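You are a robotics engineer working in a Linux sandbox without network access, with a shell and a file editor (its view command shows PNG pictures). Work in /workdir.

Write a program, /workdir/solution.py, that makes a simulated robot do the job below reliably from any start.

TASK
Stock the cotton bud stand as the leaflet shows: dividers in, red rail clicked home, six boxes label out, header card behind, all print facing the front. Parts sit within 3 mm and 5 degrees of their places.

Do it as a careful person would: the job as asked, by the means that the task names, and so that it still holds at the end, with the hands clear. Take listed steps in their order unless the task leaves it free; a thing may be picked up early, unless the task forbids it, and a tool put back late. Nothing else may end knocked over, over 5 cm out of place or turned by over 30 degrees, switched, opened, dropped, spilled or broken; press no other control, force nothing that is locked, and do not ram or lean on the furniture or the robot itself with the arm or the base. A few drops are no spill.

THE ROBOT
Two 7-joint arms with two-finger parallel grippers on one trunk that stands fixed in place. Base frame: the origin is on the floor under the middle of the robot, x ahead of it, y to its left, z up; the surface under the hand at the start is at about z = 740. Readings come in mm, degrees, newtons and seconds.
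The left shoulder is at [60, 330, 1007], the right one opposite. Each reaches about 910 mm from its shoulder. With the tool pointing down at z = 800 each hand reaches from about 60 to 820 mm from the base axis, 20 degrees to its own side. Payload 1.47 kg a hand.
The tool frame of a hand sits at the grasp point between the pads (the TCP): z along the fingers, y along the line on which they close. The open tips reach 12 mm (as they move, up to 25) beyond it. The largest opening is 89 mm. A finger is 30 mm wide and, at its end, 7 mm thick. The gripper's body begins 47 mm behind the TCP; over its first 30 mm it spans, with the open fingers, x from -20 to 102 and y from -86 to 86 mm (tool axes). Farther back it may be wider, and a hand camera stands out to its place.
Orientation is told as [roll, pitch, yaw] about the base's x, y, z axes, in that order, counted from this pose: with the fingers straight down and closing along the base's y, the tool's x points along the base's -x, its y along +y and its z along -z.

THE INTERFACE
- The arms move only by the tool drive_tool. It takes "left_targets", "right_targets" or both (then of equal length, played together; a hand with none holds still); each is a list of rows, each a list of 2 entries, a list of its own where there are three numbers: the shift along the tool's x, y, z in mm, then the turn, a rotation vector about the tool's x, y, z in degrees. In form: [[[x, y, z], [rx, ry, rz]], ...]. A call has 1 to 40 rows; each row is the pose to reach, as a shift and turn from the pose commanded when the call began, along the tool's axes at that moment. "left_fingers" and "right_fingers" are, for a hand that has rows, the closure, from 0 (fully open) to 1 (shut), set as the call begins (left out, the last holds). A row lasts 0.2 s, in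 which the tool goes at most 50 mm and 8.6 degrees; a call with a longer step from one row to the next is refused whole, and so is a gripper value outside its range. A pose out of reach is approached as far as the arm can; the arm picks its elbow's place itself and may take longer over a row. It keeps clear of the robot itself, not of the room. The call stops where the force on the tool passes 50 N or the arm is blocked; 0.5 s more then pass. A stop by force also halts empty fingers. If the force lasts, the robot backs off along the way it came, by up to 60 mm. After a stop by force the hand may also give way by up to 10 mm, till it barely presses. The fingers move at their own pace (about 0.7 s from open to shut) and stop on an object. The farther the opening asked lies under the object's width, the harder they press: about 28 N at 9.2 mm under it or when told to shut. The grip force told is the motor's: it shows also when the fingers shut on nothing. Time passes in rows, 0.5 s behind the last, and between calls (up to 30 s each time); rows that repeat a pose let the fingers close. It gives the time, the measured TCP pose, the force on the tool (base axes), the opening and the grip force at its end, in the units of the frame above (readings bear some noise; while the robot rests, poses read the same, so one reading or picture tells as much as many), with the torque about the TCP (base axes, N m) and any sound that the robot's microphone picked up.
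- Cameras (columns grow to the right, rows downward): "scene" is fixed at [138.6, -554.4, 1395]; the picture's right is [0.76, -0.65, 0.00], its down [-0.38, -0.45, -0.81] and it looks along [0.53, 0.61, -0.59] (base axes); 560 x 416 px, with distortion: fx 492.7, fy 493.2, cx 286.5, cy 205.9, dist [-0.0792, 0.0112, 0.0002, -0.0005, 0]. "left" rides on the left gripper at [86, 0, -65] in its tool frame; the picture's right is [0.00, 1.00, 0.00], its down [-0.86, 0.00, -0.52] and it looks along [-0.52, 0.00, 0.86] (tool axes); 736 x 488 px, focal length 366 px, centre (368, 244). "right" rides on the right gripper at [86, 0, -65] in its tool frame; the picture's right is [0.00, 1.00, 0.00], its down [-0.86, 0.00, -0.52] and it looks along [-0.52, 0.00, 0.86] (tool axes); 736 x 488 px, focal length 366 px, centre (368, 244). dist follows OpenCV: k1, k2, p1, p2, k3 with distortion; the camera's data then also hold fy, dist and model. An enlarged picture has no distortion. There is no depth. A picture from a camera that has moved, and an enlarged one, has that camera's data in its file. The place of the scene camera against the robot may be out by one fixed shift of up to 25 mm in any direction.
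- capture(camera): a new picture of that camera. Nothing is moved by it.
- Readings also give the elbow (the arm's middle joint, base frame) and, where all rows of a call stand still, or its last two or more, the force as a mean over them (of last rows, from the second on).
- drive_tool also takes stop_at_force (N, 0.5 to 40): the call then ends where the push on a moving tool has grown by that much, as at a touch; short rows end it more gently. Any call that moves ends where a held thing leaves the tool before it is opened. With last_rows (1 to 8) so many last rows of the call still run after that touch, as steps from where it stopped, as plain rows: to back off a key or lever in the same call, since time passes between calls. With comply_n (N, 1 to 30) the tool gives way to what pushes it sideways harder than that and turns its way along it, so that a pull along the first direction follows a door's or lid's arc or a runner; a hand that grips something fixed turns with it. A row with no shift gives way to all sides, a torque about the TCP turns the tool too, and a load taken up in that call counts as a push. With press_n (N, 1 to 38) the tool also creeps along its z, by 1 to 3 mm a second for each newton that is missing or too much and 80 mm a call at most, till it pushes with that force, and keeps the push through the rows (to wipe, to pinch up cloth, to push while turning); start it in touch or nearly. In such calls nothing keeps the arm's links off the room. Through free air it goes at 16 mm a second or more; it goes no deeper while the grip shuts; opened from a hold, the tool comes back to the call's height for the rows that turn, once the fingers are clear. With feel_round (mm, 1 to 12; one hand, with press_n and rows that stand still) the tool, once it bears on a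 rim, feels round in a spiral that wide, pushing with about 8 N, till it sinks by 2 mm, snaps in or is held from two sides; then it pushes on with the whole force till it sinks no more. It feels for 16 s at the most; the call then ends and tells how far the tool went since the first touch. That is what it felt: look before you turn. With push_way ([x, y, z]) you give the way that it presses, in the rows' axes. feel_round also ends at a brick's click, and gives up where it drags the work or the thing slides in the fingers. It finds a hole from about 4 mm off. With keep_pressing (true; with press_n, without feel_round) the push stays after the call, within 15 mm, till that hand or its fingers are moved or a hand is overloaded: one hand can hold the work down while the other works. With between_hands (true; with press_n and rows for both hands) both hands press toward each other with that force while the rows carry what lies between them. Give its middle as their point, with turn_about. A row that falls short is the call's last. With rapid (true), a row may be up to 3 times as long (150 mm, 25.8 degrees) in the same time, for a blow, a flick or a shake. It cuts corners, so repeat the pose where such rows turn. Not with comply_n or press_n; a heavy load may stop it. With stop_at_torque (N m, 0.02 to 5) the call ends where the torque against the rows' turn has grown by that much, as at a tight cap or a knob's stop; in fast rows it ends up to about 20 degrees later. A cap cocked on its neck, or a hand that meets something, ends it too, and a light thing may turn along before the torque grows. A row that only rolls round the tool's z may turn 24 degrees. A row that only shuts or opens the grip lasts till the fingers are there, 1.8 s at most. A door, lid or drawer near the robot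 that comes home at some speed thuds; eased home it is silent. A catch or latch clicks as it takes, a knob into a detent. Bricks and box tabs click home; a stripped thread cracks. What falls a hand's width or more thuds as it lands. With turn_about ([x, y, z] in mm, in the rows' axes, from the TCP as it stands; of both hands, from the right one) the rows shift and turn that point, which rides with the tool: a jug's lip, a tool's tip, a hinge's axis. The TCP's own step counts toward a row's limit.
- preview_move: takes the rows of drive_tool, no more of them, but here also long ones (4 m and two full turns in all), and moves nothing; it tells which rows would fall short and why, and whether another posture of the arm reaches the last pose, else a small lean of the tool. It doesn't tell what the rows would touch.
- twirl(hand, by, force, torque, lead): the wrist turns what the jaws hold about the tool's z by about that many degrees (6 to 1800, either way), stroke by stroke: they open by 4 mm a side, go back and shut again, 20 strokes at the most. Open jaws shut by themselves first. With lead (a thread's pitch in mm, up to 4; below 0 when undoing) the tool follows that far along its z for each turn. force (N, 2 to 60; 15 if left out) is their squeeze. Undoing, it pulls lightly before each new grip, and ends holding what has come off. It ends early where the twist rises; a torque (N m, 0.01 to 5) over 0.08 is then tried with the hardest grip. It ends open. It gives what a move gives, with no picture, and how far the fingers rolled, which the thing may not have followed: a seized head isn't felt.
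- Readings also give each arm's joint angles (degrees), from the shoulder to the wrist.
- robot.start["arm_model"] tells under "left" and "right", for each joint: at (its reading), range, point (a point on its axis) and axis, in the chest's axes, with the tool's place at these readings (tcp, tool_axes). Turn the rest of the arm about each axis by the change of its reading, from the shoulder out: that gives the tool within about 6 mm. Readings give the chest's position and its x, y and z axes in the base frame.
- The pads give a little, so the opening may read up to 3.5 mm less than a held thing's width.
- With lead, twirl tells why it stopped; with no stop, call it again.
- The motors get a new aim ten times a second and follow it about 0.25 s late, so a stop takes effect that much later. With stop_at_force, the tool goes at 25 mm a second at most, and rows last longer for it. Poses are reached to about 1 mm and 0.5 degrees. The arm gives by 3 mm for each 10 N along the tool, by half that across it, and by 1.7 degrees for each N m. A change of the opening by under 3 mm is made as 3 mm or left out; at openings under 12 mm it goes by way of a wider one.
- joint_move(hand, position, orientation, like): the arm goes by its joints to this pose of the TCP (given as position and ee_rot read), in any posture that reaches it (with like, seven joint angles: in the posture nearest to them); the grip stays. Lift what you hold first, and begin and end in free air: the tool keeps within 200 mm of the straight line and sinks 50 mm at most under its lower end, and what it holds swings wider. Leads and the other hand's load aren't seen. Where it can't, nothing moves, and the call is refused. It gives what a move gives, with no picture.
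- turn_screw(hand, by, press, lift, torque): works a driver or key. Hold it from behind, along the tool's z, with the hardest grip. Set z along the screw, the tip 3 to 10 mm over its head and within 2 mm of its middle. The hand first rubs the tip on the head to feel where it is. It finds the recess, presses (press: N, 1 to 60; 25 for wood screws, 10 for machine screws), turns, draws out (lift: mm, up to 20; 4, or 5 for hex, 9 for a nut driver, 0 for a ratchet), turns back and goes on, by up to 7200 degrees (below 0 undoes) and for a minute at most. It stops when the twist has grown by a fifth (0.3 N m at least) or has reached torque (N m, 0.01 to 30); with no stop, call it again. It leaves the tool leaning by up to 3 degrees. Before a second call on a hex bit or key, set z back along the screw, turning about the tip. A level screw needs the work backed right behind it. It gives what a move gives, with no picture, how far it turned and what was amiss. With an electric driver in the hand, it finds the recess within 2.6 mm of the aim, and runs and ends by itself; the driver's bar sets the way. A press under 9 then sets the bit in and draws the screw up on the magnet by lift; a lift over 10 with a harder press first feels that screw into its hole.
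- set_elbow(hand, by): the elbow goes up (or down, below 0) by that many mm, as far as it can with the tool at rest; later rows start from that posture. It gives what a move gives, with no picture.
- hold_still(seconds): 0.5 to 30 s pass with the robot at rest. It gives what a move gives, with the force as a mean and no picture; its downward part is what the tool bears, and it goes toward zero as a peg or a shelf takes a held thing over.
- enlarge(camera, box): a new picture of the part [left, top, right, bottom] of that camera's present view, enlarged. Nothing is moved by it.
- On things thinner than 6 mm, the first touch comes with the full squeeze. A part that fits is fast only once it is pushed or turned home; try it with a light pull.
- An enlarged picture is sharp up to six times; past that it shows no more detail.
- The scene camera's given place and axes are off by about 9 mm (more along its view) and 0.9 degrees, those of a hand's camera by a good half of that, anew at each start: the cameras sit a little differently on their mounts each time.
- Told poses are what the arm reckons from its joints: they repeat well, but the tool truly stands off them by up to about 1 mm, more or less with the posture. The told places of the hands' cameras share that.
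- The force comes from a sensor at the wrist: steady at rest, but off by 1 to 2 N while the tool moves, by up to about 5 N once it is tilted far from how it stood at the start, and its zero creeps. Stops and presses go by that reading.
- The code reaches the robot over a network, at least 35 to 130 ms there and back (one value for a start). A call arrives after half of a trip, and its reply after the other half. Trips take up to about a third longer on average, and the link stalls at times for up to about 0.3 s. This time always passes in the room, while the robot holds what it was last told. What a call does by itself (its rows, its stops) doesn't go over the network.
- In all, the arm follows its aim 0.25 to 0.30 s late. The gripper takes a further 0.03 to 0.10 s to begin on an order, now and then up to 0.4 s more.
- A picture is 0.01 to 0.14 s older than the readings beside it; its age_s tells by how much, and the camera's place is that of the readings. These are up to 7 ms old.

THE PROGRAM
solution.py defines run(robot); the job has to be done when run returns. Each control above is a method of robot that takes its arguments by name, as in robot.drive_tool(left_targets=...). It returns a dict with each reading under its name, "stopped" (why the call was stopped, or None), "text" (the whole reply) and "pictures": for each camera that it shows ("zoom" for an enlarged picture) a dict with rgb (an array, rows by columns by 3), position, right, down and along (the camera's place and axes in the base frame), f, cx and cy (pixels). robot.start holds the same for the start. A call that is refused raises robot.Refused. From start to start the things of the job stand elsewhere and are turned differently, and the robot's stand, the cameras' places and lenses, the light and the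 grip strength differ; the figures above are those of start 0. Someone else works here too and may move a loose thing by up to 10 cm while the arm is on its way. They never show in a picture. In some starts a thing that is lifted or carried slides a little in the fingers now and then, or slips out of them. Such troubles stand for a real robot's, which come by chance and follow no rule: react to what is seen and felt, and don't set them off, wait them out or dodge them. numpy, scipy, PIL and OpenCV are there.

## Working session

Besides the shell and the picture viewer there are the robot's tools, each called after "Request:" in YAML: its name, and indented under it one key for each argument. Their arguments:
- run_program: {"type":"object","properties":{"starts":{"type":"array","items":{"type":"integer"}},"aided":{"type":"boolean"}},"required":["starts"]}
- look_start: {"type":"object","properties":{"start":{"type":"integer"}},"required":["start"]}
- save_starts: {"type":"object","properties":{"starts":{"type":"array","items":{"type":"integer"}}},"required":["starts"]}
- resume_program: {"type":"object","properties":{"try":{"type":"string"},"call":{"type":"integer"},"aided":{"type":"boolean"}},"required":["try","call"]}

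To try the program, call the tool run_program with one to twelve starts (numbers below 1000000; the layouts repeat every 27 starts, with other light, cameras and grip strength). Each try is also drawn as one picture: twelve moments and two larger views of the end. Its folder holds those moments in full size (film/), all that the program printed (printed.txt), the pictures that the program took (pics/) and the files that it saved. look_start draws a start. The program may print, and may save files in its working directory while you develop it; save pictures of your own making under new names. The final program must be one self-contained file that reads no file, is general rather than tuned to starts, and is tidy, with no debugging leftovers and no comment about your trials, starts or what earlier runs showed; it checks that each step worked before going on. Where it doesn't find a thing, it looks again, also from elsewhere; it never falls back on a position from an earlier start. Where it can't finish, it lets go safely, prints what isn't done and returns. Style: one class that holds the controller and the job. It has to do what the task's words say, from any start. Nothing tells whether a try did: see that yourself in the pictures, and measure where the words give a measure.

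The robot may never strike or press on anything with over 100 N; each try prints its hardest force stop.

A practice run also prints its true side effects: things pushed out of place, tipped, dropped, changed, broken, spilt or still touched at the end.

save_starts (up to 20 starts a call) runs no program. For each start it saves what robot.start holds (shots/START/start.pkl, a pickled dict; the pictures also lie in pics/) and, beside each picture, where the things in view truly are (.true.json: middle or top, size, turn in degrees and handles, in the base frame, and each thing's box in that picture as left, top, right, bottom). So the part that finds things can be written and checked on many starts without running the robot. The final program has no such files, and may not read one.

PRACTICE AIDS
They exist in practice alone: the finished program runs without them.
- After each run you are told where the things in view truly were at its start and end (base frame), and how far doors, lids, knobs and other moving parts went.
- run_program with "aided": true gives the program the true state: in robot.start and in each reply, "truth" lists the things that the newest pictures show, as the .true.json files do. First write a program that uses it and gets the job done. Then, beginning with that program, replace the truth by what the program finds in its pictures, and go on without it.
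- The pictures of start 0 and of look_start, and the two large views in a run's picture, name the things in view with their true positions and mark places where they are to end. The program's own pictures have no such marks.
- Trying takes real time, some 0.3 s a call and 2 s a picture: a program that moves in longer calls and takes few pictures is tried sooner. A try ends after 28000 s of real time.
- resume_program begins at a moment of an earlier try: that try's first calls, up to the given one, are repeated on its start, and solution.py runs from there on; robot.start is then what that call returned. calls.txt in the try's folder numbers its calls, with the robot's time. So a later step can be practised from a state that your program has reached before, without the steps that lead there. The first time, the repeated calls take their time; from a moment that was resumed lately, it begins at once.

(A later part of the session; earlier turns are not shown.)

```bash
cd /workdir && sed -n 1600,1980p solution.py
```

```text
        """Brings the held card to a pose in its rest; again if it gives way in the fingers, higher if it catches."""
        card = self.held.part
        for _ in range(4):
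            there = self.drive('left', pose @ self.held.grasp.tool, pace=4, touch=4)
            grasp, reckoned = self.held.grasp, carry(card.pose, card.model.corners)
            with suppress(RuntimeError):
                self.regard(self.card_views())
            if np.abs(carry(card.pose, card.model.corners) - reckoned).max() < 5:
                self.held.grasp = grasp
                if there:
                    return
                self.drive('left', shift(z=4) @ self.aimed['left'], pace=2)
                pose = shift(z=4) @ pose

    def slide_card(self):
        """Uncovers the divider beside the card: the card goes along its slot and up onto the slot's end."""
        card = self.things['card'] = self.thing('card', self.things['card'].pose, rest='card rest')

        def poses():
            rest = self.things['card rest'].pose
            slot = rest @ shift(y=carry(inv(rest), card.pose[:3, 3])[1]) @ turn(Z, 180 * (rest[0, 0] < 0))
            start = inv(slot) @ upright(card.pose)
            own = turn(Z, 180 * (start[0, 0] < 0))
            tilted = turn(Y, -np.degrees(np.arctan2(24, 93))) @ shift(100) @ own
            return [slot @ step for step in (shift(z=8) @ start, shift(start[0, 3] - 96, 0, 14) @ tilted,
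                                             shift(10, 0, 14) @ tilted, shift(10, 0, 6.8) @ tilted)]

        plan = self.plan('left', card, [Record(poses=poses(), cost=0)], routed=False)
        if plan is None:
            raise RuntimeError('the card is out of reach')
        self.grab(plan)
        raised, tilted, slid, last = poses()
        self.drive('left', raised @ plan.grasp.tool, pace=3, touch=4)
        for pose in [tilted] + between(tilted, slid, 30, 5):
            self.steer(pose)
        self.drive('left', last @ self.held.grasp.tool, pace=1.5, touch=3)
        self.let_go(self.held, 18)
        card.pose, card.slack = last, card.slack + (0, 0, 1.5, 0, 2, 0)
        views = self.card_views()
        seen, = self.refine([card], views[1:], 24, 8, last @ turn(X, 90))
        card.lost = seen.score < 0.55 and seen.count > 30
        if seen.score > 0.55 and gap(seen.pose, last)[0] > 5:
            card.pose = seen.pose
        self.believe(self.refine(self.group(card), views[:1], 4, 2), card)
        if card.lost:
            raise RuntimeError('the card did not stay on the end of its slot')

    def sight_stand(self, hand, focus=()):
        """Finds the stand as this hand reckons; gives its view, and the other hand's made to agree."""
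        self.settle()
        stand = self.things['stand']
        focus = np.vstack([carry(stand.pose, stand.model.corners), *focus])
        views = [self.picture(hand), self.picture(OTHER[hand], focus)]
        for span in (14, 110):
            whole, = self.refine([stand], views, span, span / 4)
            agreed = self.fit([whole], views, (5, 3, 2, 2), [FIXED, LOOSE])
            if whole.score > 0.56:
                bare = moved(whole, model=Record(**dict(vars(SHAPES['stand']), solids=stand.model.solids)))
                agreed = self.fit([bare], agreed, (2, 2), [FIXED, (0.1, 0.02)])
                stand.pose = bare.pose if gap(bare.pose, whole.pose)[0] < 1.5 else whole.pose
                return agreed
        stand.lost = True
        raise RuntimeError('the stand is not where it was')

    def regard(self, views):
        """Finds how the held part sits in the fingers; the first view is the holding hand's.

        How the tall card leans hardly shows in the views; that is left as the pads set it.
        """
        tool, part, grasp = self.tool(self.held.hand), self.held.part, self.held.grasp
        closing = np.abs(grasp.tool[:3, 1])
        loose = moved(part, pivot=grasp.tool[:3, 3], slack=np.r_[5 - 4.7 * closing, 0.2 + 3.8 * closing])
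        loose.slack[3] *= 0.05 if part.kind == 'card' else 1
        for span, twist in ((24, 16), (50, 60)):
            held, = self.refine([loose], views, span, twist, tool @ turn(X, 90))
            self.fit([held], views, (3, 2, 2), [FIXED, (0.3, 0.05)])
            if held.score > 0.55 and held.count > 50:
                part.pose = self.right_way_round(held, views)
                self.held.grasp = Record(**dict(vars(grasp), tool=inv(part.pose) @ tool))
                return
        raise RuntimeError(f'the {part.name} is not to be seen in the hand')

    def measure(self):
        """Finds anew where the stand is and how the held part sits in the fingers."""
        part = self.held.part
        self.regard(self.sight_stand(self.held.hand, [carry(part.pose, part.model.corners)]))

    def way_in(self, slot):
        put = self.way_for_held(self.ways_into(slot))
        if put is None:
            raise RuntimeError(f'the {self.held.part.name} cannot be brought to its place as it is held')
        return put

    def feel(self, hand, tools, across=None):
        """Follows poses till something stops the way down; a stop to the side moves the way over.

        A plate that bears on the rim of its slot is rubbed across it once, so that it drops in.
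        """
        bias = self.aimed[hand] @ inv(tools[0])
        for before, tool in zip(tools, tools[1:]):
            sideways = abs((tool - before)[2, 3]) < 0.5
            if self.drive(hand, bias @ tool, pace=0.6 if sideways else 1.5, touch=4):
                continue
            if sideways:
                bias = shift(*(self.aimed[hand] - bias @ tool)[:2, 3]) @ bias
                continue
            if across is None or (self.tool(hand) - tools[-1])[2, 3] < 10:
                return
            self.play(hand, [shift(*across * np.sin(angle) - 1.4 * Z) @ self.aimed[hand]
                             for angle in np.linspace(0, 2 * np.pi, 25)])
            if not self.drive(hand, bias @ tool, pace=1.5, touch=4):
                return

    def insert(self, slot):
        """Brings the held part over its place and feels it in, a little aside if it does not go."""
        hand, part = self.held.hand, self.held.part
        put = self.way_in(slot)
        for _ in range(3):
            self.travel(hand, put.tools[0], put.posture)
            if self.setbacks or self.at_home(OTHER[hand]):
                self.watch(OTHER[hand])
            self.measure()
            put = self.way_in(slot)
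            if max(gap(self.tool(hand), put.tools[0])) < 15:
                break
        for tool in put.tools[:put.way.mouth + 1]:
            self.move(hand, tool, pace=4, touch=5)
        for attempt, aside in enumerate((0, 0, 1, -1, 2, -2)):
            if attempt or slot.kind != 'box':
                self.measure()
                put = self.way_in(slot)
            offset = shift(*put.way.poses[-1][:3, 1] * aside * 0.6)
            mouth, *inside = [offset @ tool for tool in put.tools[put.way.mouth:-1]]
            self.move(hand, mouth, pace=4, touch=8)
            if slot.kind != 'box':
                self.trim(hand, mouth, carry(inv(self.held.grasp.tool), slot.lead))
            across = put.way.poses[-1][:3, 1] * RUB[slot.kind] if slot.kind in RUB else None
            self.feel(hand, [mouth] + inside + [shift(z=-4) @ inside[-1]], across)
            left = self.tool(hand)[2, 3] - inside[-1][2, 3]
            if left < (3.5 if slot.kind == 'box' else 6):
                break
            self.move(hand, shift(z=mouth[2, 3] - self.tool(hand)[2, 3]) @ self.aimed[hand], pace=4)
        else:
            raise RuntimeError(f'the {part.name} does not go in')
        if slot.kind == 'rail':
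            self.click_home(hand)
        self.lay(part, self.things['stand'].pose @ slot.place)
        slot.part = part
        self.let_go(self.held, put.opening)
        if not self.admit(slot, self.sight_stand(hand, [carry(part.pose, part.model.corners)])):
            raise RuntimeError(f'the {part.name} does not sit in its place')

    def click_home(self, hand):
        """Presses the held rail down ever harder, till a light pull no longer lifts it."""
        for force in (18, 28, 40):
            self.drive(hand, shift(z=-25) @ self.aimed[hand], pace=1, touch=force)
            if not self.drive(hand, shift(z=4) @ self.aimed[hand], pace=0.5, touch=3):
                return
        raise RuntimeError('the rail does not click home')

    def card_stretch(self, stand):
        """How far the left arm has to reach, at best, to put the card into a stand that stands so."""
        tools = np.array([grasp.tool for grasp in grasps('card') if grasp.depth > 25 and grasp.tool[2, 3] > 165
                          and grasp.tool[2, 2] < -0.7 and abs(grasp.tool[0, 3]) < 70])
        poses = self.ways_into(self.slots[-1], stand)[0].poses
        return np.max([self.stretch('left', pose @ tools) for pose in poses], axis=0).min()

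    def draw_stand(self):
        """Pulls the left end of a stand nearer, behind its rail, till the card's slot is within reach."""
        stand = self.things['stand']
        first = stand.pose
        for _ in range(3):
            if self.card_stretch(stand.pose) < WRIST_REACH - 11:
                return
            around = joined([(thing.model, thing.pose) for thing in self.things.values() if thing is not stand])
            poses = [stand.pose]
            while (self.card_stretch(poses[-1]) > WRIST_REACH - 16 and gap(poses[-1], first)[0] < 38
                   and clearance(SHAPES['stand'], poses[-1:], around) > 6):
                poses.append(poses[-1] @ turn(Z, 0.5, 208 * X))
            if len(poses) < 3:
                return
            self.watch('right')
            self.prepare('left', 0)
            around = self.obstacles('left')
            for spin in (180, 0):
                hook = shift(-135, GROOVE_Y + 19, LOW_FLOOR + 29) @ turn(Z, spin) @ frame(*TOOL_DOWN, 0 * X)
                above = shift(z=30) @ stand.pose @ hook
                posture = self.posture_for('left', [above, stand.pose @ hook, poses[-1] @ hook], around)
                if posture is not None:
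                    break
            else:
                raise RuntimeError('the stand is out of reach')
            self.travel('left', above, posture)
            self.sight_stand('left')
            if gap(stand.pose, poses[0])[0] > 4:
                continue
            self.move('left', poses[0] @ hook, pace=4, touch=4)
            self.play('left', [pose @ shift(y=-3) @ hook for pose in poses], touch=25)
            stand.pose = poses[-1]
            self.drive('left', shift(*3 * stand.pose[:3, 1]) @ self.tool('left'), pace=3)
            self.move('left', shift(z=40) @ self.aimed['left'], pace=8)
            self.sight_stand('left')

    # ---- Finding what was moved or fell ----

    def lay(self, part, pose):
        """Notes where a part was let go or found, away from its rest."""
        standing = part.kind == 'box' and pose[2, 2] > 0.998 and abs(pose[2, 3] - TABLE) < 3
        vars(part).update(vars(self.thing(part.kind, pose, part.name)), before=part.before or moved(part))
        if not standing:
            steep = np.abs(pose[2, :3])
            vars(part).update(astray=True, pivot=part.model.middle, slack=np.r_[4 - 3.5 * steep, 0.15 + 3.85 * steep])

    def back_off(self):
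        """Lets things come to rest, and raises a hand that is down among them."""
        self.settle(1.5)
        for hand in HANDS:
            mover, around = self.traveller(hand).bulk, self.obstacles(hand)
            if self.tool(hand)[2, 3] < TABLE + 300:
                for way in (60 * Z, -40 * self.tool(hand)[:3, 2]):
                    tools = between(self.aimed[hand], shift(*way) @ self.tool(hand), 10, 5)
                    if clearance(mover, tools, around) > min(clearance(mover, [self.tool(hand)], around) - 1.5, 3):
                        self.play(hand, tools, touch=8)
                        break

    def examine(self):
        """Looks with both hands at the held part, which may have slid far in the fingers."""
        hand, middle = self.held.hand, centre(self.held.part)
        other = OTHER[hand]
        aside = self.look(other, middle, middle + (-130, 280 * SIDE[other], 150), 180)
        self.regard([self.picture(hand), aside])

    def circle(self, target, round_):
        """Views of a place from all sides that the nearer free hand gets to."""
        hand = 'left' if target[1] > self.things['stand'].pose[1, 3] - 60 else 'right'
        hand = OTHER[hand] if self.holds(hand) else hand
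        self.watch(OTHER[hand])
        self.prepare(hand, FULL_OPENING)
        views = []
        for bearing, out in ((-110, 200), (-50, 210), (10, 230), (65, 210), (125, 170), (0, 20)):
            eye = target + carry(turn(Z, -SIDE[hand] * (bearing + 25 * round_)), (-out, 0, 350 - out / 3))
            with suppress(RuntimeError):
                views.append(self.look(hand, target, eye + 70 * (round_ % 2) * Z, 180))
        if len(views) < 3:
            raise RuntimeError(f'the {hand} camera has too few places to look from')
        return views

    def review(self, views, place):
        """Follows the things near a place that have moved a little; gives those that no longer show there."""
        missed = []
        for thing in self.things.values():
            if (thing.lost or thing.kind == 'leaflet' or self.held and self.held.part is thing
                    or distance(place, solids_of([thing])) > 200):
                continue
            copies = [moved(thing)]
            self.fit(copies, views)
            if copies[0].count > 200:
                if copies[0].score < 0.65:
                    copies = self.refine(self.group(thing), views, 20, 9)
                if copies[0].score > 0.6:
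                    for copy in copies:
                        self.things[copy.name].pose = copy.pose
                else:
                    missed.append(thing)
        return missed

    def massive(self, group, kind):
        """The other things that one of this kind cannot reach into; the leaflet is hollow, and plates go into slots."""
        names = [thing.name for thing in group] + ['leaflet']
        return [other for other in self.things.values() if not other.lost and other.name not in names
                and not any(plate in RUB and holder not in LIFT for plate, holder in permutations((kind, other.kind)))]

    def fits_in(self, group):
        """Whether things, as found, stay out of the others."""
        solids = np.vstack([solids_of(self.massive(group, 'box')), bulk(self.fences, 1e4).solids])
        return all(distance(centre(thing), solids) > 0 for thing in group) and all(
            clearance(thing.model, [inv(other.pose) @ thing.pose], other.model) > -4
            for thing in group for other in self.massive(group, thing.kind))

    def find_slid(self, thing, views):
        """Looks for a thing, with its rest, standing nearby on the table; tells whether it is there."""
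        base = levelled(thing.pose)
        x, y = base[:2, 3]
        if thing.kind == 'box':
            group, yaws = [self.thing('box', name=thing.name)], np.arange(0, 360, 10)
        else:
            group = [moved(each, inv(base)) for each in self.group(thing)]
            yaws = np.degrees(np.arctan2(base[1, 0], base[0, 0])) + np.arange(-30, 31, 3)
        for copies in self.search(group, views, ((x - 150, x + 150), (y - 150, y + 150)), yaws):
            copies = [self.either_way(copy, views)[0] if copy.kind == 'divider' and copy.score < 0.68 else copy
                      for copy in copies]
            if (copies[0].count > 80 and all(copy.score > 0.68 for copy in copies if copy.count > 80)
                    and self.fits_in(copies) and self.right_way_round(copies[0], views)[2, 2] > 0):
                for copy in self.seat(copies, views):
                    vars(self.things[copy.name]).update(vars(copy), lost=False, sought=0)
                return True
        return False

    @staticmethod
    def segments(view):
        """The straight edges in a view, each as the pixels of its ends."""
        red, green, _ = cv2.split(view.image)
        detector = cv2.createLineSegmentDetector(cv2.LSD_REFINE_STD, 0.8, 0.8, 1.2)
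        found = [detector.detect(np.clip(channel, 0, 255).astype(np.uint8))[0]
                 for channel in (190 * np.sqrt(view.image.mean(2)), 128 + 80 * (red - green))]
        ends = np.vstack([each for each in found if each is not None]).reshape(-1, 2, 2) + 0.125
        return ends[np.linalg.norm(ends[:, 1] - ends[:, 0], axis=1) > 16]

    @staticmethod
    def crossings(views, segments):
        """The stretches of line over the table that a segment of one view and one of another would share."""
        eyes = [view.camera[:3, 3] for view in views]
        rays = [np.dstack([(ends - view.centre) / view.f, np.ones((len(ends), 2))]) @ view.camera[:3, :3].T
                for view, ends in zip(views, segments)]
        planes, found = [unit(np.cross(ray[:, 0], ray[:, 1])) for ray in rays], []
        for i, j in combinations(range(len(views)), 2):
            a, b = np.nonzero(np.abs(planes[i] @ planes[j].T) < 0.94)
            along, ends = unit(np.cross(planes[i][a], planes[j][b]))[:, None], []
            for own, other, ray, plane in ((i, j, rays[i][a], planes[j][b]), (j, i, rays[j][b], planes[i][a])):
                depth = (plane @ (eyes[other] - eyes[own]))[:, None] / ((ray * plane[:, None]).sum(2) + 1e-9)
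                ends.append(eyes[own] + ray * depth[..., None])
            spans = np.sort(((ends - ends[0][:, :1]) * along).sum(3), axis=2)
            shared = np.column_stack([spans[..., 0].max(0), spans[..., 1].min(0)])
            lines = ends[0][:, :1] + shared[..., None] * along
            found.append(lines[(np.diff(shared)[:, 0] > np.maximum(14, 0.3 * np.ptp(spans, axis=(0, 2))))
                               & (np.abs(lines - (600, 0, TABLE + 116)) < (420, 750, 115)).all((1, 2))])
        return np.vstack(found)

    def strokes(self, views):
        """The straight edges in space that three views or more agree on and no known thing explains."""
        segments = [self.segments(view) for view in views]
        lines = self.crossings(views, segments)
        nearest, agreement = np.zeros((2, len(lines), len(views)))
        for (k, ends), first in product(enumerate(segments), range(0, len(lines), 1000)):
            some, along = slice(first, first + 1000), ends[:, 1] - ends[:, 0]
            pixels = np.float32(self.project(views[k], lines[some])[0].transpose(1, 0, 2))
            u, v = (pixels @ np.float32(axis.T) - np.float32((ends[:, 0] * axis).sum(1))
                    for axis in (unit(along), unit(along[:, ::-1] * (-1, 1))))
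            overlap = np.minimum(u.max(0), np.linalg.norm(along, axis=1)) - np.maximum(u.min(0), 0)
            match = np.clip(2 * overlap / (np.abs(u[0] - u[1]) + 1), 0, 1) / (1 + (v ** 2).sum(0) ** 2 / 9)
            nearest[some, k], agreement[some, k] = match.argmax(1), match.max(1)
        worth = (agreement.sum(1) - 2) * np.linalg.norm(lines[:, 1] - lines[:, 0], axis=1) ** 0.25
        solids, used, chosen = self.screens([]), set(), []
        for i in np.argsort(-worth)[:(agreement.sum(1) > 2.6).sum()]:
            own = {(k, nearest[i, k]) for k in np.nonzero(agreement[i] > 0.45)[0]} - used
            if len(own) > 2:
                used |= own
                if np.median(distance(np.linspace(*lines[i], 7), solids)) > 2.2:
                    chosen.append(i)
        return lines[chosen]

    @staticmethod
    def angles(lines):
        """For each two lines at an angle: a frame where they pass, and their angle, gap and extents from there."""
        frames, measures = [], []
        for (p, p_end), (q, q_end) in product(lines, lines):
            a, b = unit(p_end - p), unit(q_end - q)
            if abs(a @ b) < 0.87:
                normal = unit(np.cross(a, b))
                s, t, apart = np.linalg.solve(np.column_stack([a, -b, normal]), q - p)
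                frames.append(frame(a, np.cross(normal, a), normal, p + s * a + apart / 2 * normal))
                measures.append((np.degrees(np.arccos(a @ b)), apart, s, t, (p_end - p) @ a - s, (q_end - q) @ b - t))
        return np.reshape(frames, (-1, 4, 4)), np.reshape(measures, (-1, 6))

    def guesses(self, model, lines):
        """The poses in which two edges of a shape cover two of these lines, those first that cover more."""
        frames, measures = self.angles(np.vstack([model.lines, model.lines[:, ::-1]]))
        poses = [frames[:0]]
        for seen, measure in zip(*self.angles(lines[:110])):
            spare = measures - measure
            poses.append(seen @ inv(frames[(np.abs(spare[:, :2]) < (4, 2.5)).all(1) & (spare[:, 2:] > -7).all(1)]))
        poses = np.concatenate(poses)
        poses = poses[(poses[:, 2, :3] @ model.corners.T).min(1) + poses[:, 2, 3] > TABLE - 4]
        if not len(poses):
            return poses
        rounded = np.c_[poses[:, :3] @ (*model.middle, 1) / 4, poses[:, :3, :2].reshape(-1, 6) * 12].round()
        poses = poses[np.unique(rounded, axis=0, return_index=True)[1]]
        seen, own = (np.vstack([np.linspace(a, b, int(np.linalg.norm(b - a) / step) + 2) for a, b in each])
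                     for each, step in ((lines, 5), (model.lines, 12)))
        misses = KDTree(seen).query([carry(pose, own) for pose in poses], distance_upper_bound=4)[0]
        return poses[np.argsort(-np.clip(4.5 - misses, 0, 2).sum(1))]
```

```bash
cd /workdir && sed -n 1980,2320p solution.py
```

```text
        return poses[np.argsort(-np.clip(4.5 - misses, 0, 2).sum(1))]

    def leaning(self, thing, views):
        """Copies of a thing in the poses that the straight edges in the views suggest, the likeliest first."""
        model, solids, rated = thing.model, self.screens([]), []
        core = model.middle + 0.85 * (model.rims[::3] - model.middle)
        massive = solids_of(self.massive([thing], thing.kind))
        free = (pose for pose in self.guesses(model, self.strokes(views))
                if distance(carry(pose, core), massive).min() > -8)
        for pose in islice(free, 250):
            guess = moved(thing, pose=pose)
            hits = self.scan([guess], views, shift(*centre(guess)), np.zeros((1, 2)), [0], 0, solids)
            rated.append((hits[0][0], guess))
        return [guess for _, guess in sorted(rated, key=lambda each: -each[0])]

    def lying(self, thing, views):
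        """Copies of a thing where it seems to lie nearby on one of its sides, the likeliest first."""
        area, found = centre(thing)[:2, None] + (-200, 200), []
        for axis, degrees in [(X, 90), (X, -90)] + [(Y, 90), (Y, -90), (X, 180)] * (thing.kind == 'box'):
            pose, guess = turn(axis, degrees) @ shift(*-thing.model.middle), moved(thing)
            self.lay(guess, shift(z=-TABLE) @ grounded(pose, thing.model))
            found += [copy for copy, in self.search([guess], views, area, np.arange(0, 360, 9), tries=4)]
        return sorted(found, key=lambda copy: -copy.score)

    def find_fallen(self, thing, views):
        """Looks for a thing that may lean or lie anyhow; tells whether it is there."""
        for source in (self.leaning, self.lying):
            found = []
            for guess in source(thing, views):
                if len(found) < 12 and all(max(gap(guess.pose, other.pose)) > 6 for other in found):
                    guess = moved(guess, pivot=thing.model.middle, slack=FREE)
                    self.fit([guess], views, (6, 4, 3))
                    guess.pose = self.right_way_round(guess, views, 0.1)
                    self.fit([guess], views, (4, 3, 2, 2))
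                    found.append(guess)
            for guess in sorted(found, key=lambda guess: -guess.score * guess.count / (guess.count + 100)):
                if guess.score > 0.64 and guess.count > 150 and self.fits_in([guess]):
                    self.lay(thing, guess.pose)
                    return True
        return False

    def locate(self, thing, views):
        """Finds a lost thing in the views: in its place after all, standing as before, or fallen."""
        for slot in self.slots:
            if slot.part is thing and self.admit(slot, views):
                return True
        former = thing.before if thing.astray and thing.kind != 'box' else thing
        found = self.find_slid(former, views) or thing.kind in LIFT and self.find_fallen(thing, views)
        for slot in self.slots:
            if found and slot.part is thing:
                slot.part = None
        return found

    def sort_out(self, thing, views):
        """Finds a lost thing and what it may have knocked about; tells whether the thing itself is found."""
        doubtful = [other for other in self.review(views, centre(thing)) if other.kind != 'stand']
        for other in doubtful:
            other.lost = True
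        found = self.locate(thing, views)
        for other in doubtful:
            other.lost = False
        for other in self.review(views, centre(thing)):
            other.lost = True
            self.locate(other, views)
            other.lost = False
        return found

    def find_again(self, thing):
        """Looks for a lost thing, each time from or at another place."""
        around = ((0, 0), (0, 0), (-170, 0), (-40, 190), (-40, -190))[thing.sought % 5]
        views = self.circle(np.r_[centre(thing)[:2] + around, TABLE + 40], thing.sought)
        thing.sought += 1
        if not self.sort_out(thing, views):
            raise RuntimeError(f'the {thing.name} is not to be found')

    # ---- Drawing a part into the open ----

    def pulls(self, hand, part):
        """Free shifts of a part along the table, those first that end nearer to the arm and with more room."""
        beside = joined([(thing.model, thing.pose) for thing in self.things.values() if thing is not part]
                        + [(bulk(self.fences, 1e4), np.eye(4))])
        first, found = clearance(part.model, [part.pose], beside), []
        for bearing in range(0, 360, 20):
            for length in range(10, 150, 10):
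                pull = carry(turn(Z, bearing), length * X)
                room = clearance(part.model, [shift(*pull) @ part.pose], beside, 40)
                if room < min(first - 3, 4):
                    break
                reach = np.linalg.norm((centre(part) + pull - self.arms[hand].points[0])[:2])
                if length in (50, 90, 140):
                    found.append((max(reach - 560, 0) / 40 - room / 15 + length / 200, pull))
        return [pull for _, pull in sorted(found, key=lambda each: each[0])]

    def plan_drag(self, hand, part):
        """Poses in which shut fingertips come down on a part's top, draw it along and rise again; or None."""
        around, outward = self.obstacles(hand, part.name, arm=False), centre(part) - self.arms[hand].points[0]
        facing = turn(Z, np.degrees(np.arctan2(outward[1], outward[0])))
        tools = np.array([shift(z=15 * np.sin(np.radians(tilt))) @ facing @ turn(Z, yaw) @ turn(Y, -tilt)
                          @ frame(*TOOL_DOWN, 0 * X) @ turn(Z, spin) @ shift(z=-fingertip(0))
                          for tilt, yaw, spin in product(range(0, 61, 10), (0, 25, -25, 50, -50), (180, 0))])
        for pull in self.pulls(hand, part)[4 * self.stuck:][:6]:
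            column = centre(part) + 12 * unit(pull) + np.outer(np.arange(100), Z)
            top = column[np.argmax(distance(column, solids_of([part])) > 0)]
            way = Record(poses=[shift(*top + step) for step in (30 * Z, 0 * Z, pull, pull + 30 * Z)], cost=0)
            costs = self.effort(hand, way, tools)
            moves = (Record(tools=[pose @ tools[i] for pose in way.poses], pull=pull)
                     for i in np.argsort(costs)[:np.isfinite(costs).sum()])
            free = (move for move in moves if clearance(gripper(0), through(move.tools, 15, 5), around) > 2)
            move = self.reachable(hand, islice(free, 8), around)
            if move:
                return move
        return None

    def drag(self, hand, part, move):
        """Draws a part along the table, harder if it stuck before, and looks where it has come to lie."""
        first = centre(part)
        self.go_home(OTHER[hand])
        self.prepare(hand, 0)
        self.travel(hand, move.tools[0], move.posture)
        if not self.drive(hand, shift(z=-6) @ move.tools[1], pace=3, touch=3):
            start = self.aimed[hand]
            self.play(hand, between(start, shift(*move.pull) @ start, 5, 5), press_n=4 + 2 * self.stuck,
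                      push_way=(-start[2, :3]).tolist())
            part.pose = shift(*(self.tool(hand) - start)[:2, 3]) @ part.pose
            self.aimed[hand] = self.tool(hand)
        part.lost = True
        self.drive(hand, shift(z=35) @ self.aimed[hand], pace=8)
        self.find_again(part)
        self.stuck = self.stuck + 1 if np.linalg.norm(centre(part) - first) < 10 else 0

    # ---- Changing the hold ----

    def meeting(self, grasp):
        """Where both hands can hold the held part, the other one with this grasp: each one's pose and posture."""
        giver, part = self.held.hand, self.held.part
        grips = {giver: self.held.grasp, OTHER[giver]: grasp}
        left, right = (grips[hand].tool for hand in HANDS)
        facing = Rotation.align_vectors([(0, -1, -0.8), (0, 1, -0.8), Y], [
            unit(left[:3, 2]), unit(right[:3, 2]), (left - right)[:3, 3] / 200 + 1e-3])[0].as_matrix()
        around = self.obstacles(giver, arm=False)
        for pitch, yaw, ahead in product((-30, 0, -60, 30, -85), (0, 25, -25), (480, 400, 560)):
            pose = (shift(ahead, 0, TABLE + 340) @ turn(Z, yaw) @ turn(Y, pitch) @ frame(*facing.T, 0 * X)
                    @ shift(*-(left + right)[:3, 3] / 2))
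            tools = {hand: [pose @ grips[hand].tool @ shift(z=-back) for back in (0, 90)] for hand in HANDS}
            if clearance(part.model, [pose], around, 30) < 30:
                continue
            first = self.posture_for(giver, tools[giver], around)
            if first is None:
                continue
            beside = joined([(around, np.eye(4)), (self.limb(giver, first, grips[giver].width), np.eye(4))])
            second = self.posture_for(OTHER[giver], tools[OTHER[giver]][::-1], beside)
            if second is not None:
                return (tools[giver][0], first), (tools[OTHER[giver]][1], second)
        return None

    def handovers(self, slot):
        """Grasps for the free hand beside the holding one; last come those that only leave the part's top free."""
        held, taker, ways = self.held, OTHER[self.held.hand], self.ways_into(slot)
        giver = joined([(gripper(held.grasp.width + 14), held.grasp.tool)])
        around = self.obstacles(taker, held.part.name, arm=False)
        options = [grasp for grasp in grasps(slot.kind, True)
                   if grasp.width == held.part.model.thickness and grasp.depth > 12]
        tools = np.array([grasp.tool for grasp in options])
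        interim = tools[:, 2, 2] > 0.2
        costs = np.where(interim, 50, self.effort(taker, ways[0], tools)) + [grasp.cost for grasp in options]
        for i in np.argsort(costs)[:np.isfinite(costs).sum()]:
            entry = between(tools[i] @ shift(z=-90), tools[i], 15, 5)
            mover = gripper(options[i].width + 20)
            if (clearance(mover, entry, giver, 18) >= 18 and clearance(mover, entry[-1:], held.part.model) >= 8
                    and (interim[i] or self.way_for(taker, slot.kind, options[i], ways, around, 3))):
                yield options[i]

    def hand_over(self, slot):
        """Passes the held plate to the other hand."""
        giver, part, taker = self.held.hand, self.held.part, OTHER[self.held.hand]
        for grasp in islice(self.handovers(slot), 3 * max(self.setbacks - 1, 0), 60):
            meeting = self.meeting(grasp)
            if meeting:
                break
        else:
            raise RuntimeError(f'the {part.name} cannot be handed over')
        self.go_home(taker)
        self.fingers(taker, grasp.width + 20)
        self.travel(giver, *meeting[0])
        self.travel(taker, *meeting[1])
        self.settle()
        self.regard([self.picture(giver), self.picture(taker)])
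        held, tool = self.held, part.pose @ grasp.tool
        if gap(self.tool(taker), tool @ shift(z=-90))[1] > 30:
            raise RuntimeError(f'the {part.name} is held another way round')
        take = Record(tools=[tool @ shift(z=-90), tool], opening=grasp.width + 20, way=Record(lean=0))
        self.move(taker, take.tools[0], pace=6, touch=6)
        self.pinch(taker, part, grasp, take)
        self.let_go(held, held.grasp.width + 14)
        self.go_home(giver)

    # ---- The job ----

    def sits(self, slot, views):
        """The pose in the stand of a slot's part if the views show it in its place, print to the front; or None."""
        part, place, foot = slot.part, self.things['stand'].pose @ slot.place, 12 * Z
        slack = (2, 2, 2, 1, 1, 1) if part.kind == 'box' else (2, 0.3, 2, 1, 1, 0.2)
        seen, = self.refine([moved(part, pose=place, pivot=foot, slack=np.array(slack))], views, 1.5, 2,
                            place @ shift(*foot) @ turn(Y, 90))
        mm, degrees = gap(place @ shift(z=38), self.right_way_round(seen, views) @ shift(z=38))
        return slot.place @ inv(place) @ seen.pose if seen.score > 0.55 and mm < 3.4 and degrees < 4 else None

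    def admit(self, slot, views):
        """Makes a slot's part one with the stand if the views show it in its place; tells whether they do."""
        slot.sits = self.sits(slot, views)
        slot.part.lost = slot.sits is None
        if slot.part.lost:
            self.things[slot.part.name] = slot.part
        else:
            self.things.pop(slot.part.name, None)
        self.restock()
        return not slot.part.lost

    def restock(self):
        parts = [(slot.part.model, slot.sits) for slot in self.slots if slot.sits is not None]
        self.things['stand'].model = stocked(parts)

    def fetch(self, slot):
        """Picks up a part for a slot, or does what has to come first; a part that went astray goes first."""
        parts = [thing for thing in self.things.values() if thing.kind == slot.kind]
        for some in [[part] for part in parts if part.astray] + [[part for part in parts if not part.astray]]:
            plan = self.choose(some, self.ways_into(slot))
            if plan:
                return self.lift(plan)
            some = sorted((part for part in some if part.astray or self.staged.count(part.name) < 3),
                          key=lambda part: centre(part)[0])
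            for part in some:
                if part.rest == 'card rest' and part.kind == 'divider' and self.card_in_rest():
                    return self.slide_card()
                ways = self.spots(part) if part.kind == 'box' else [Record(poses=[shift(z=120) @ part.pose], cost=0)]
                plan = self.choose([part], ways, 25, anyhow=True)
                if plan:
                    self.staged += [part.name] * (not part.astray)
                    self.lift(plan)
                    return self.set_down(plan.put) if part.kind == 'box' else None
            for part in (part for part in some if not part.rest and part.kind != 'card' and self.stuck < 6):
                for hand in self.hands_for(part):
                    move = self.plan_drag(hand, part)
                    if move:
                        return self.drag(hand, part, move)
        parts[self.setbacks % len(parts)].lost = True
        raise RuntimeError(f'no {slot.kind} can be brought to its place')

    def fill(self, slot):
        """Gets a part into a slot, changing the hold on it till one serves."""
        if slot is self.slots[3] and not self.held and self.setbacks < 3:
            self.draw_stand()
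        for _ in range(7):
            if not self.held:
                self.fetch(slot)
            elif self.held.askew or self.held.part.kind != slot.kind:
                self.set_down()
            elif self.way_for_held(self.ways_into(slot)):
                return self.insert(slot)
            elif slot.kind == 'box':
                self.set_down()
            else:
                self.hand_over(slot)
        raise RuntimeError(f'no hold on a {slot.kind} serves')

    def inspect(self):
        """Looks the stocked stand over from both sides; a box or card that is not in its place counts as lost."""
        for hand in HANDS:
            self.watch(hand)
        views = self.sight_stand('left')
        for slot in self.slots[3:]:
            slot.sits = None
            self.restock()
            self.admit(slot, views)
        self.inspected = True

    def advance(self):
        """Does the next step of the job; tells whether the job is done."""
        if not self.surveyed:
            self.take_stock()
            return False
        for slot in self.slots:
            if slot.part and slot.sits is None:
                slot.part.lost = True
        for thing in list(self.things.values()):
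            if thing.lost:
                self.find_again(thing)
        for slot in self.slots:
            if slot.sits is None:
                self.inspected = False
                self.fill(slot)
                return False
        if not self.inspected:
            self.inspect()
            return False
        for hand in HANDS:
            self.go_home(hand)
        return True

    def recover(self):
        """Gets ready for another try; a part that keeps giving trouble in the fingers is taken up anew."""
        self.back_off()
        if self.held and self.setbacks > 4 and self.held.part.kind != 'card':
            self.abandon()
            self.setbacks = 1
        elif self.held:
            with suppress(*self.troubles):
                self.examine()

    def give_up(self):
        """Sets down what is held, takes the hands clear, and tells what is not done."""
        if self.held:
            with suppress(*self.troubles):
                self.abandon()
        for hand in HANDS:
            with suppress(*self.troubles):
                self.go_home(hand)
        print('Not done:', ', '.join(slot.kind for slot in self.slots if slot.sits is None) or 'the last look')

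    def work(self):
        """Does step after step, and tries again after a setback, but not without end."""
        for _ in range(50):
            try:
                if self.setbacks:
                    self.recover()
                if self.advance():
                    print('The stand is stocked.')
                    return
                self.setbacks, self.failed = 0, []
            except self.troubles as trouble:
                print(f'Setback: {trouble}.')
                self.setbacks += 1
                if self.setbacks > 7:
                    break
        self.give_up()


def run(robot):
    Stocker(robot).work()
```

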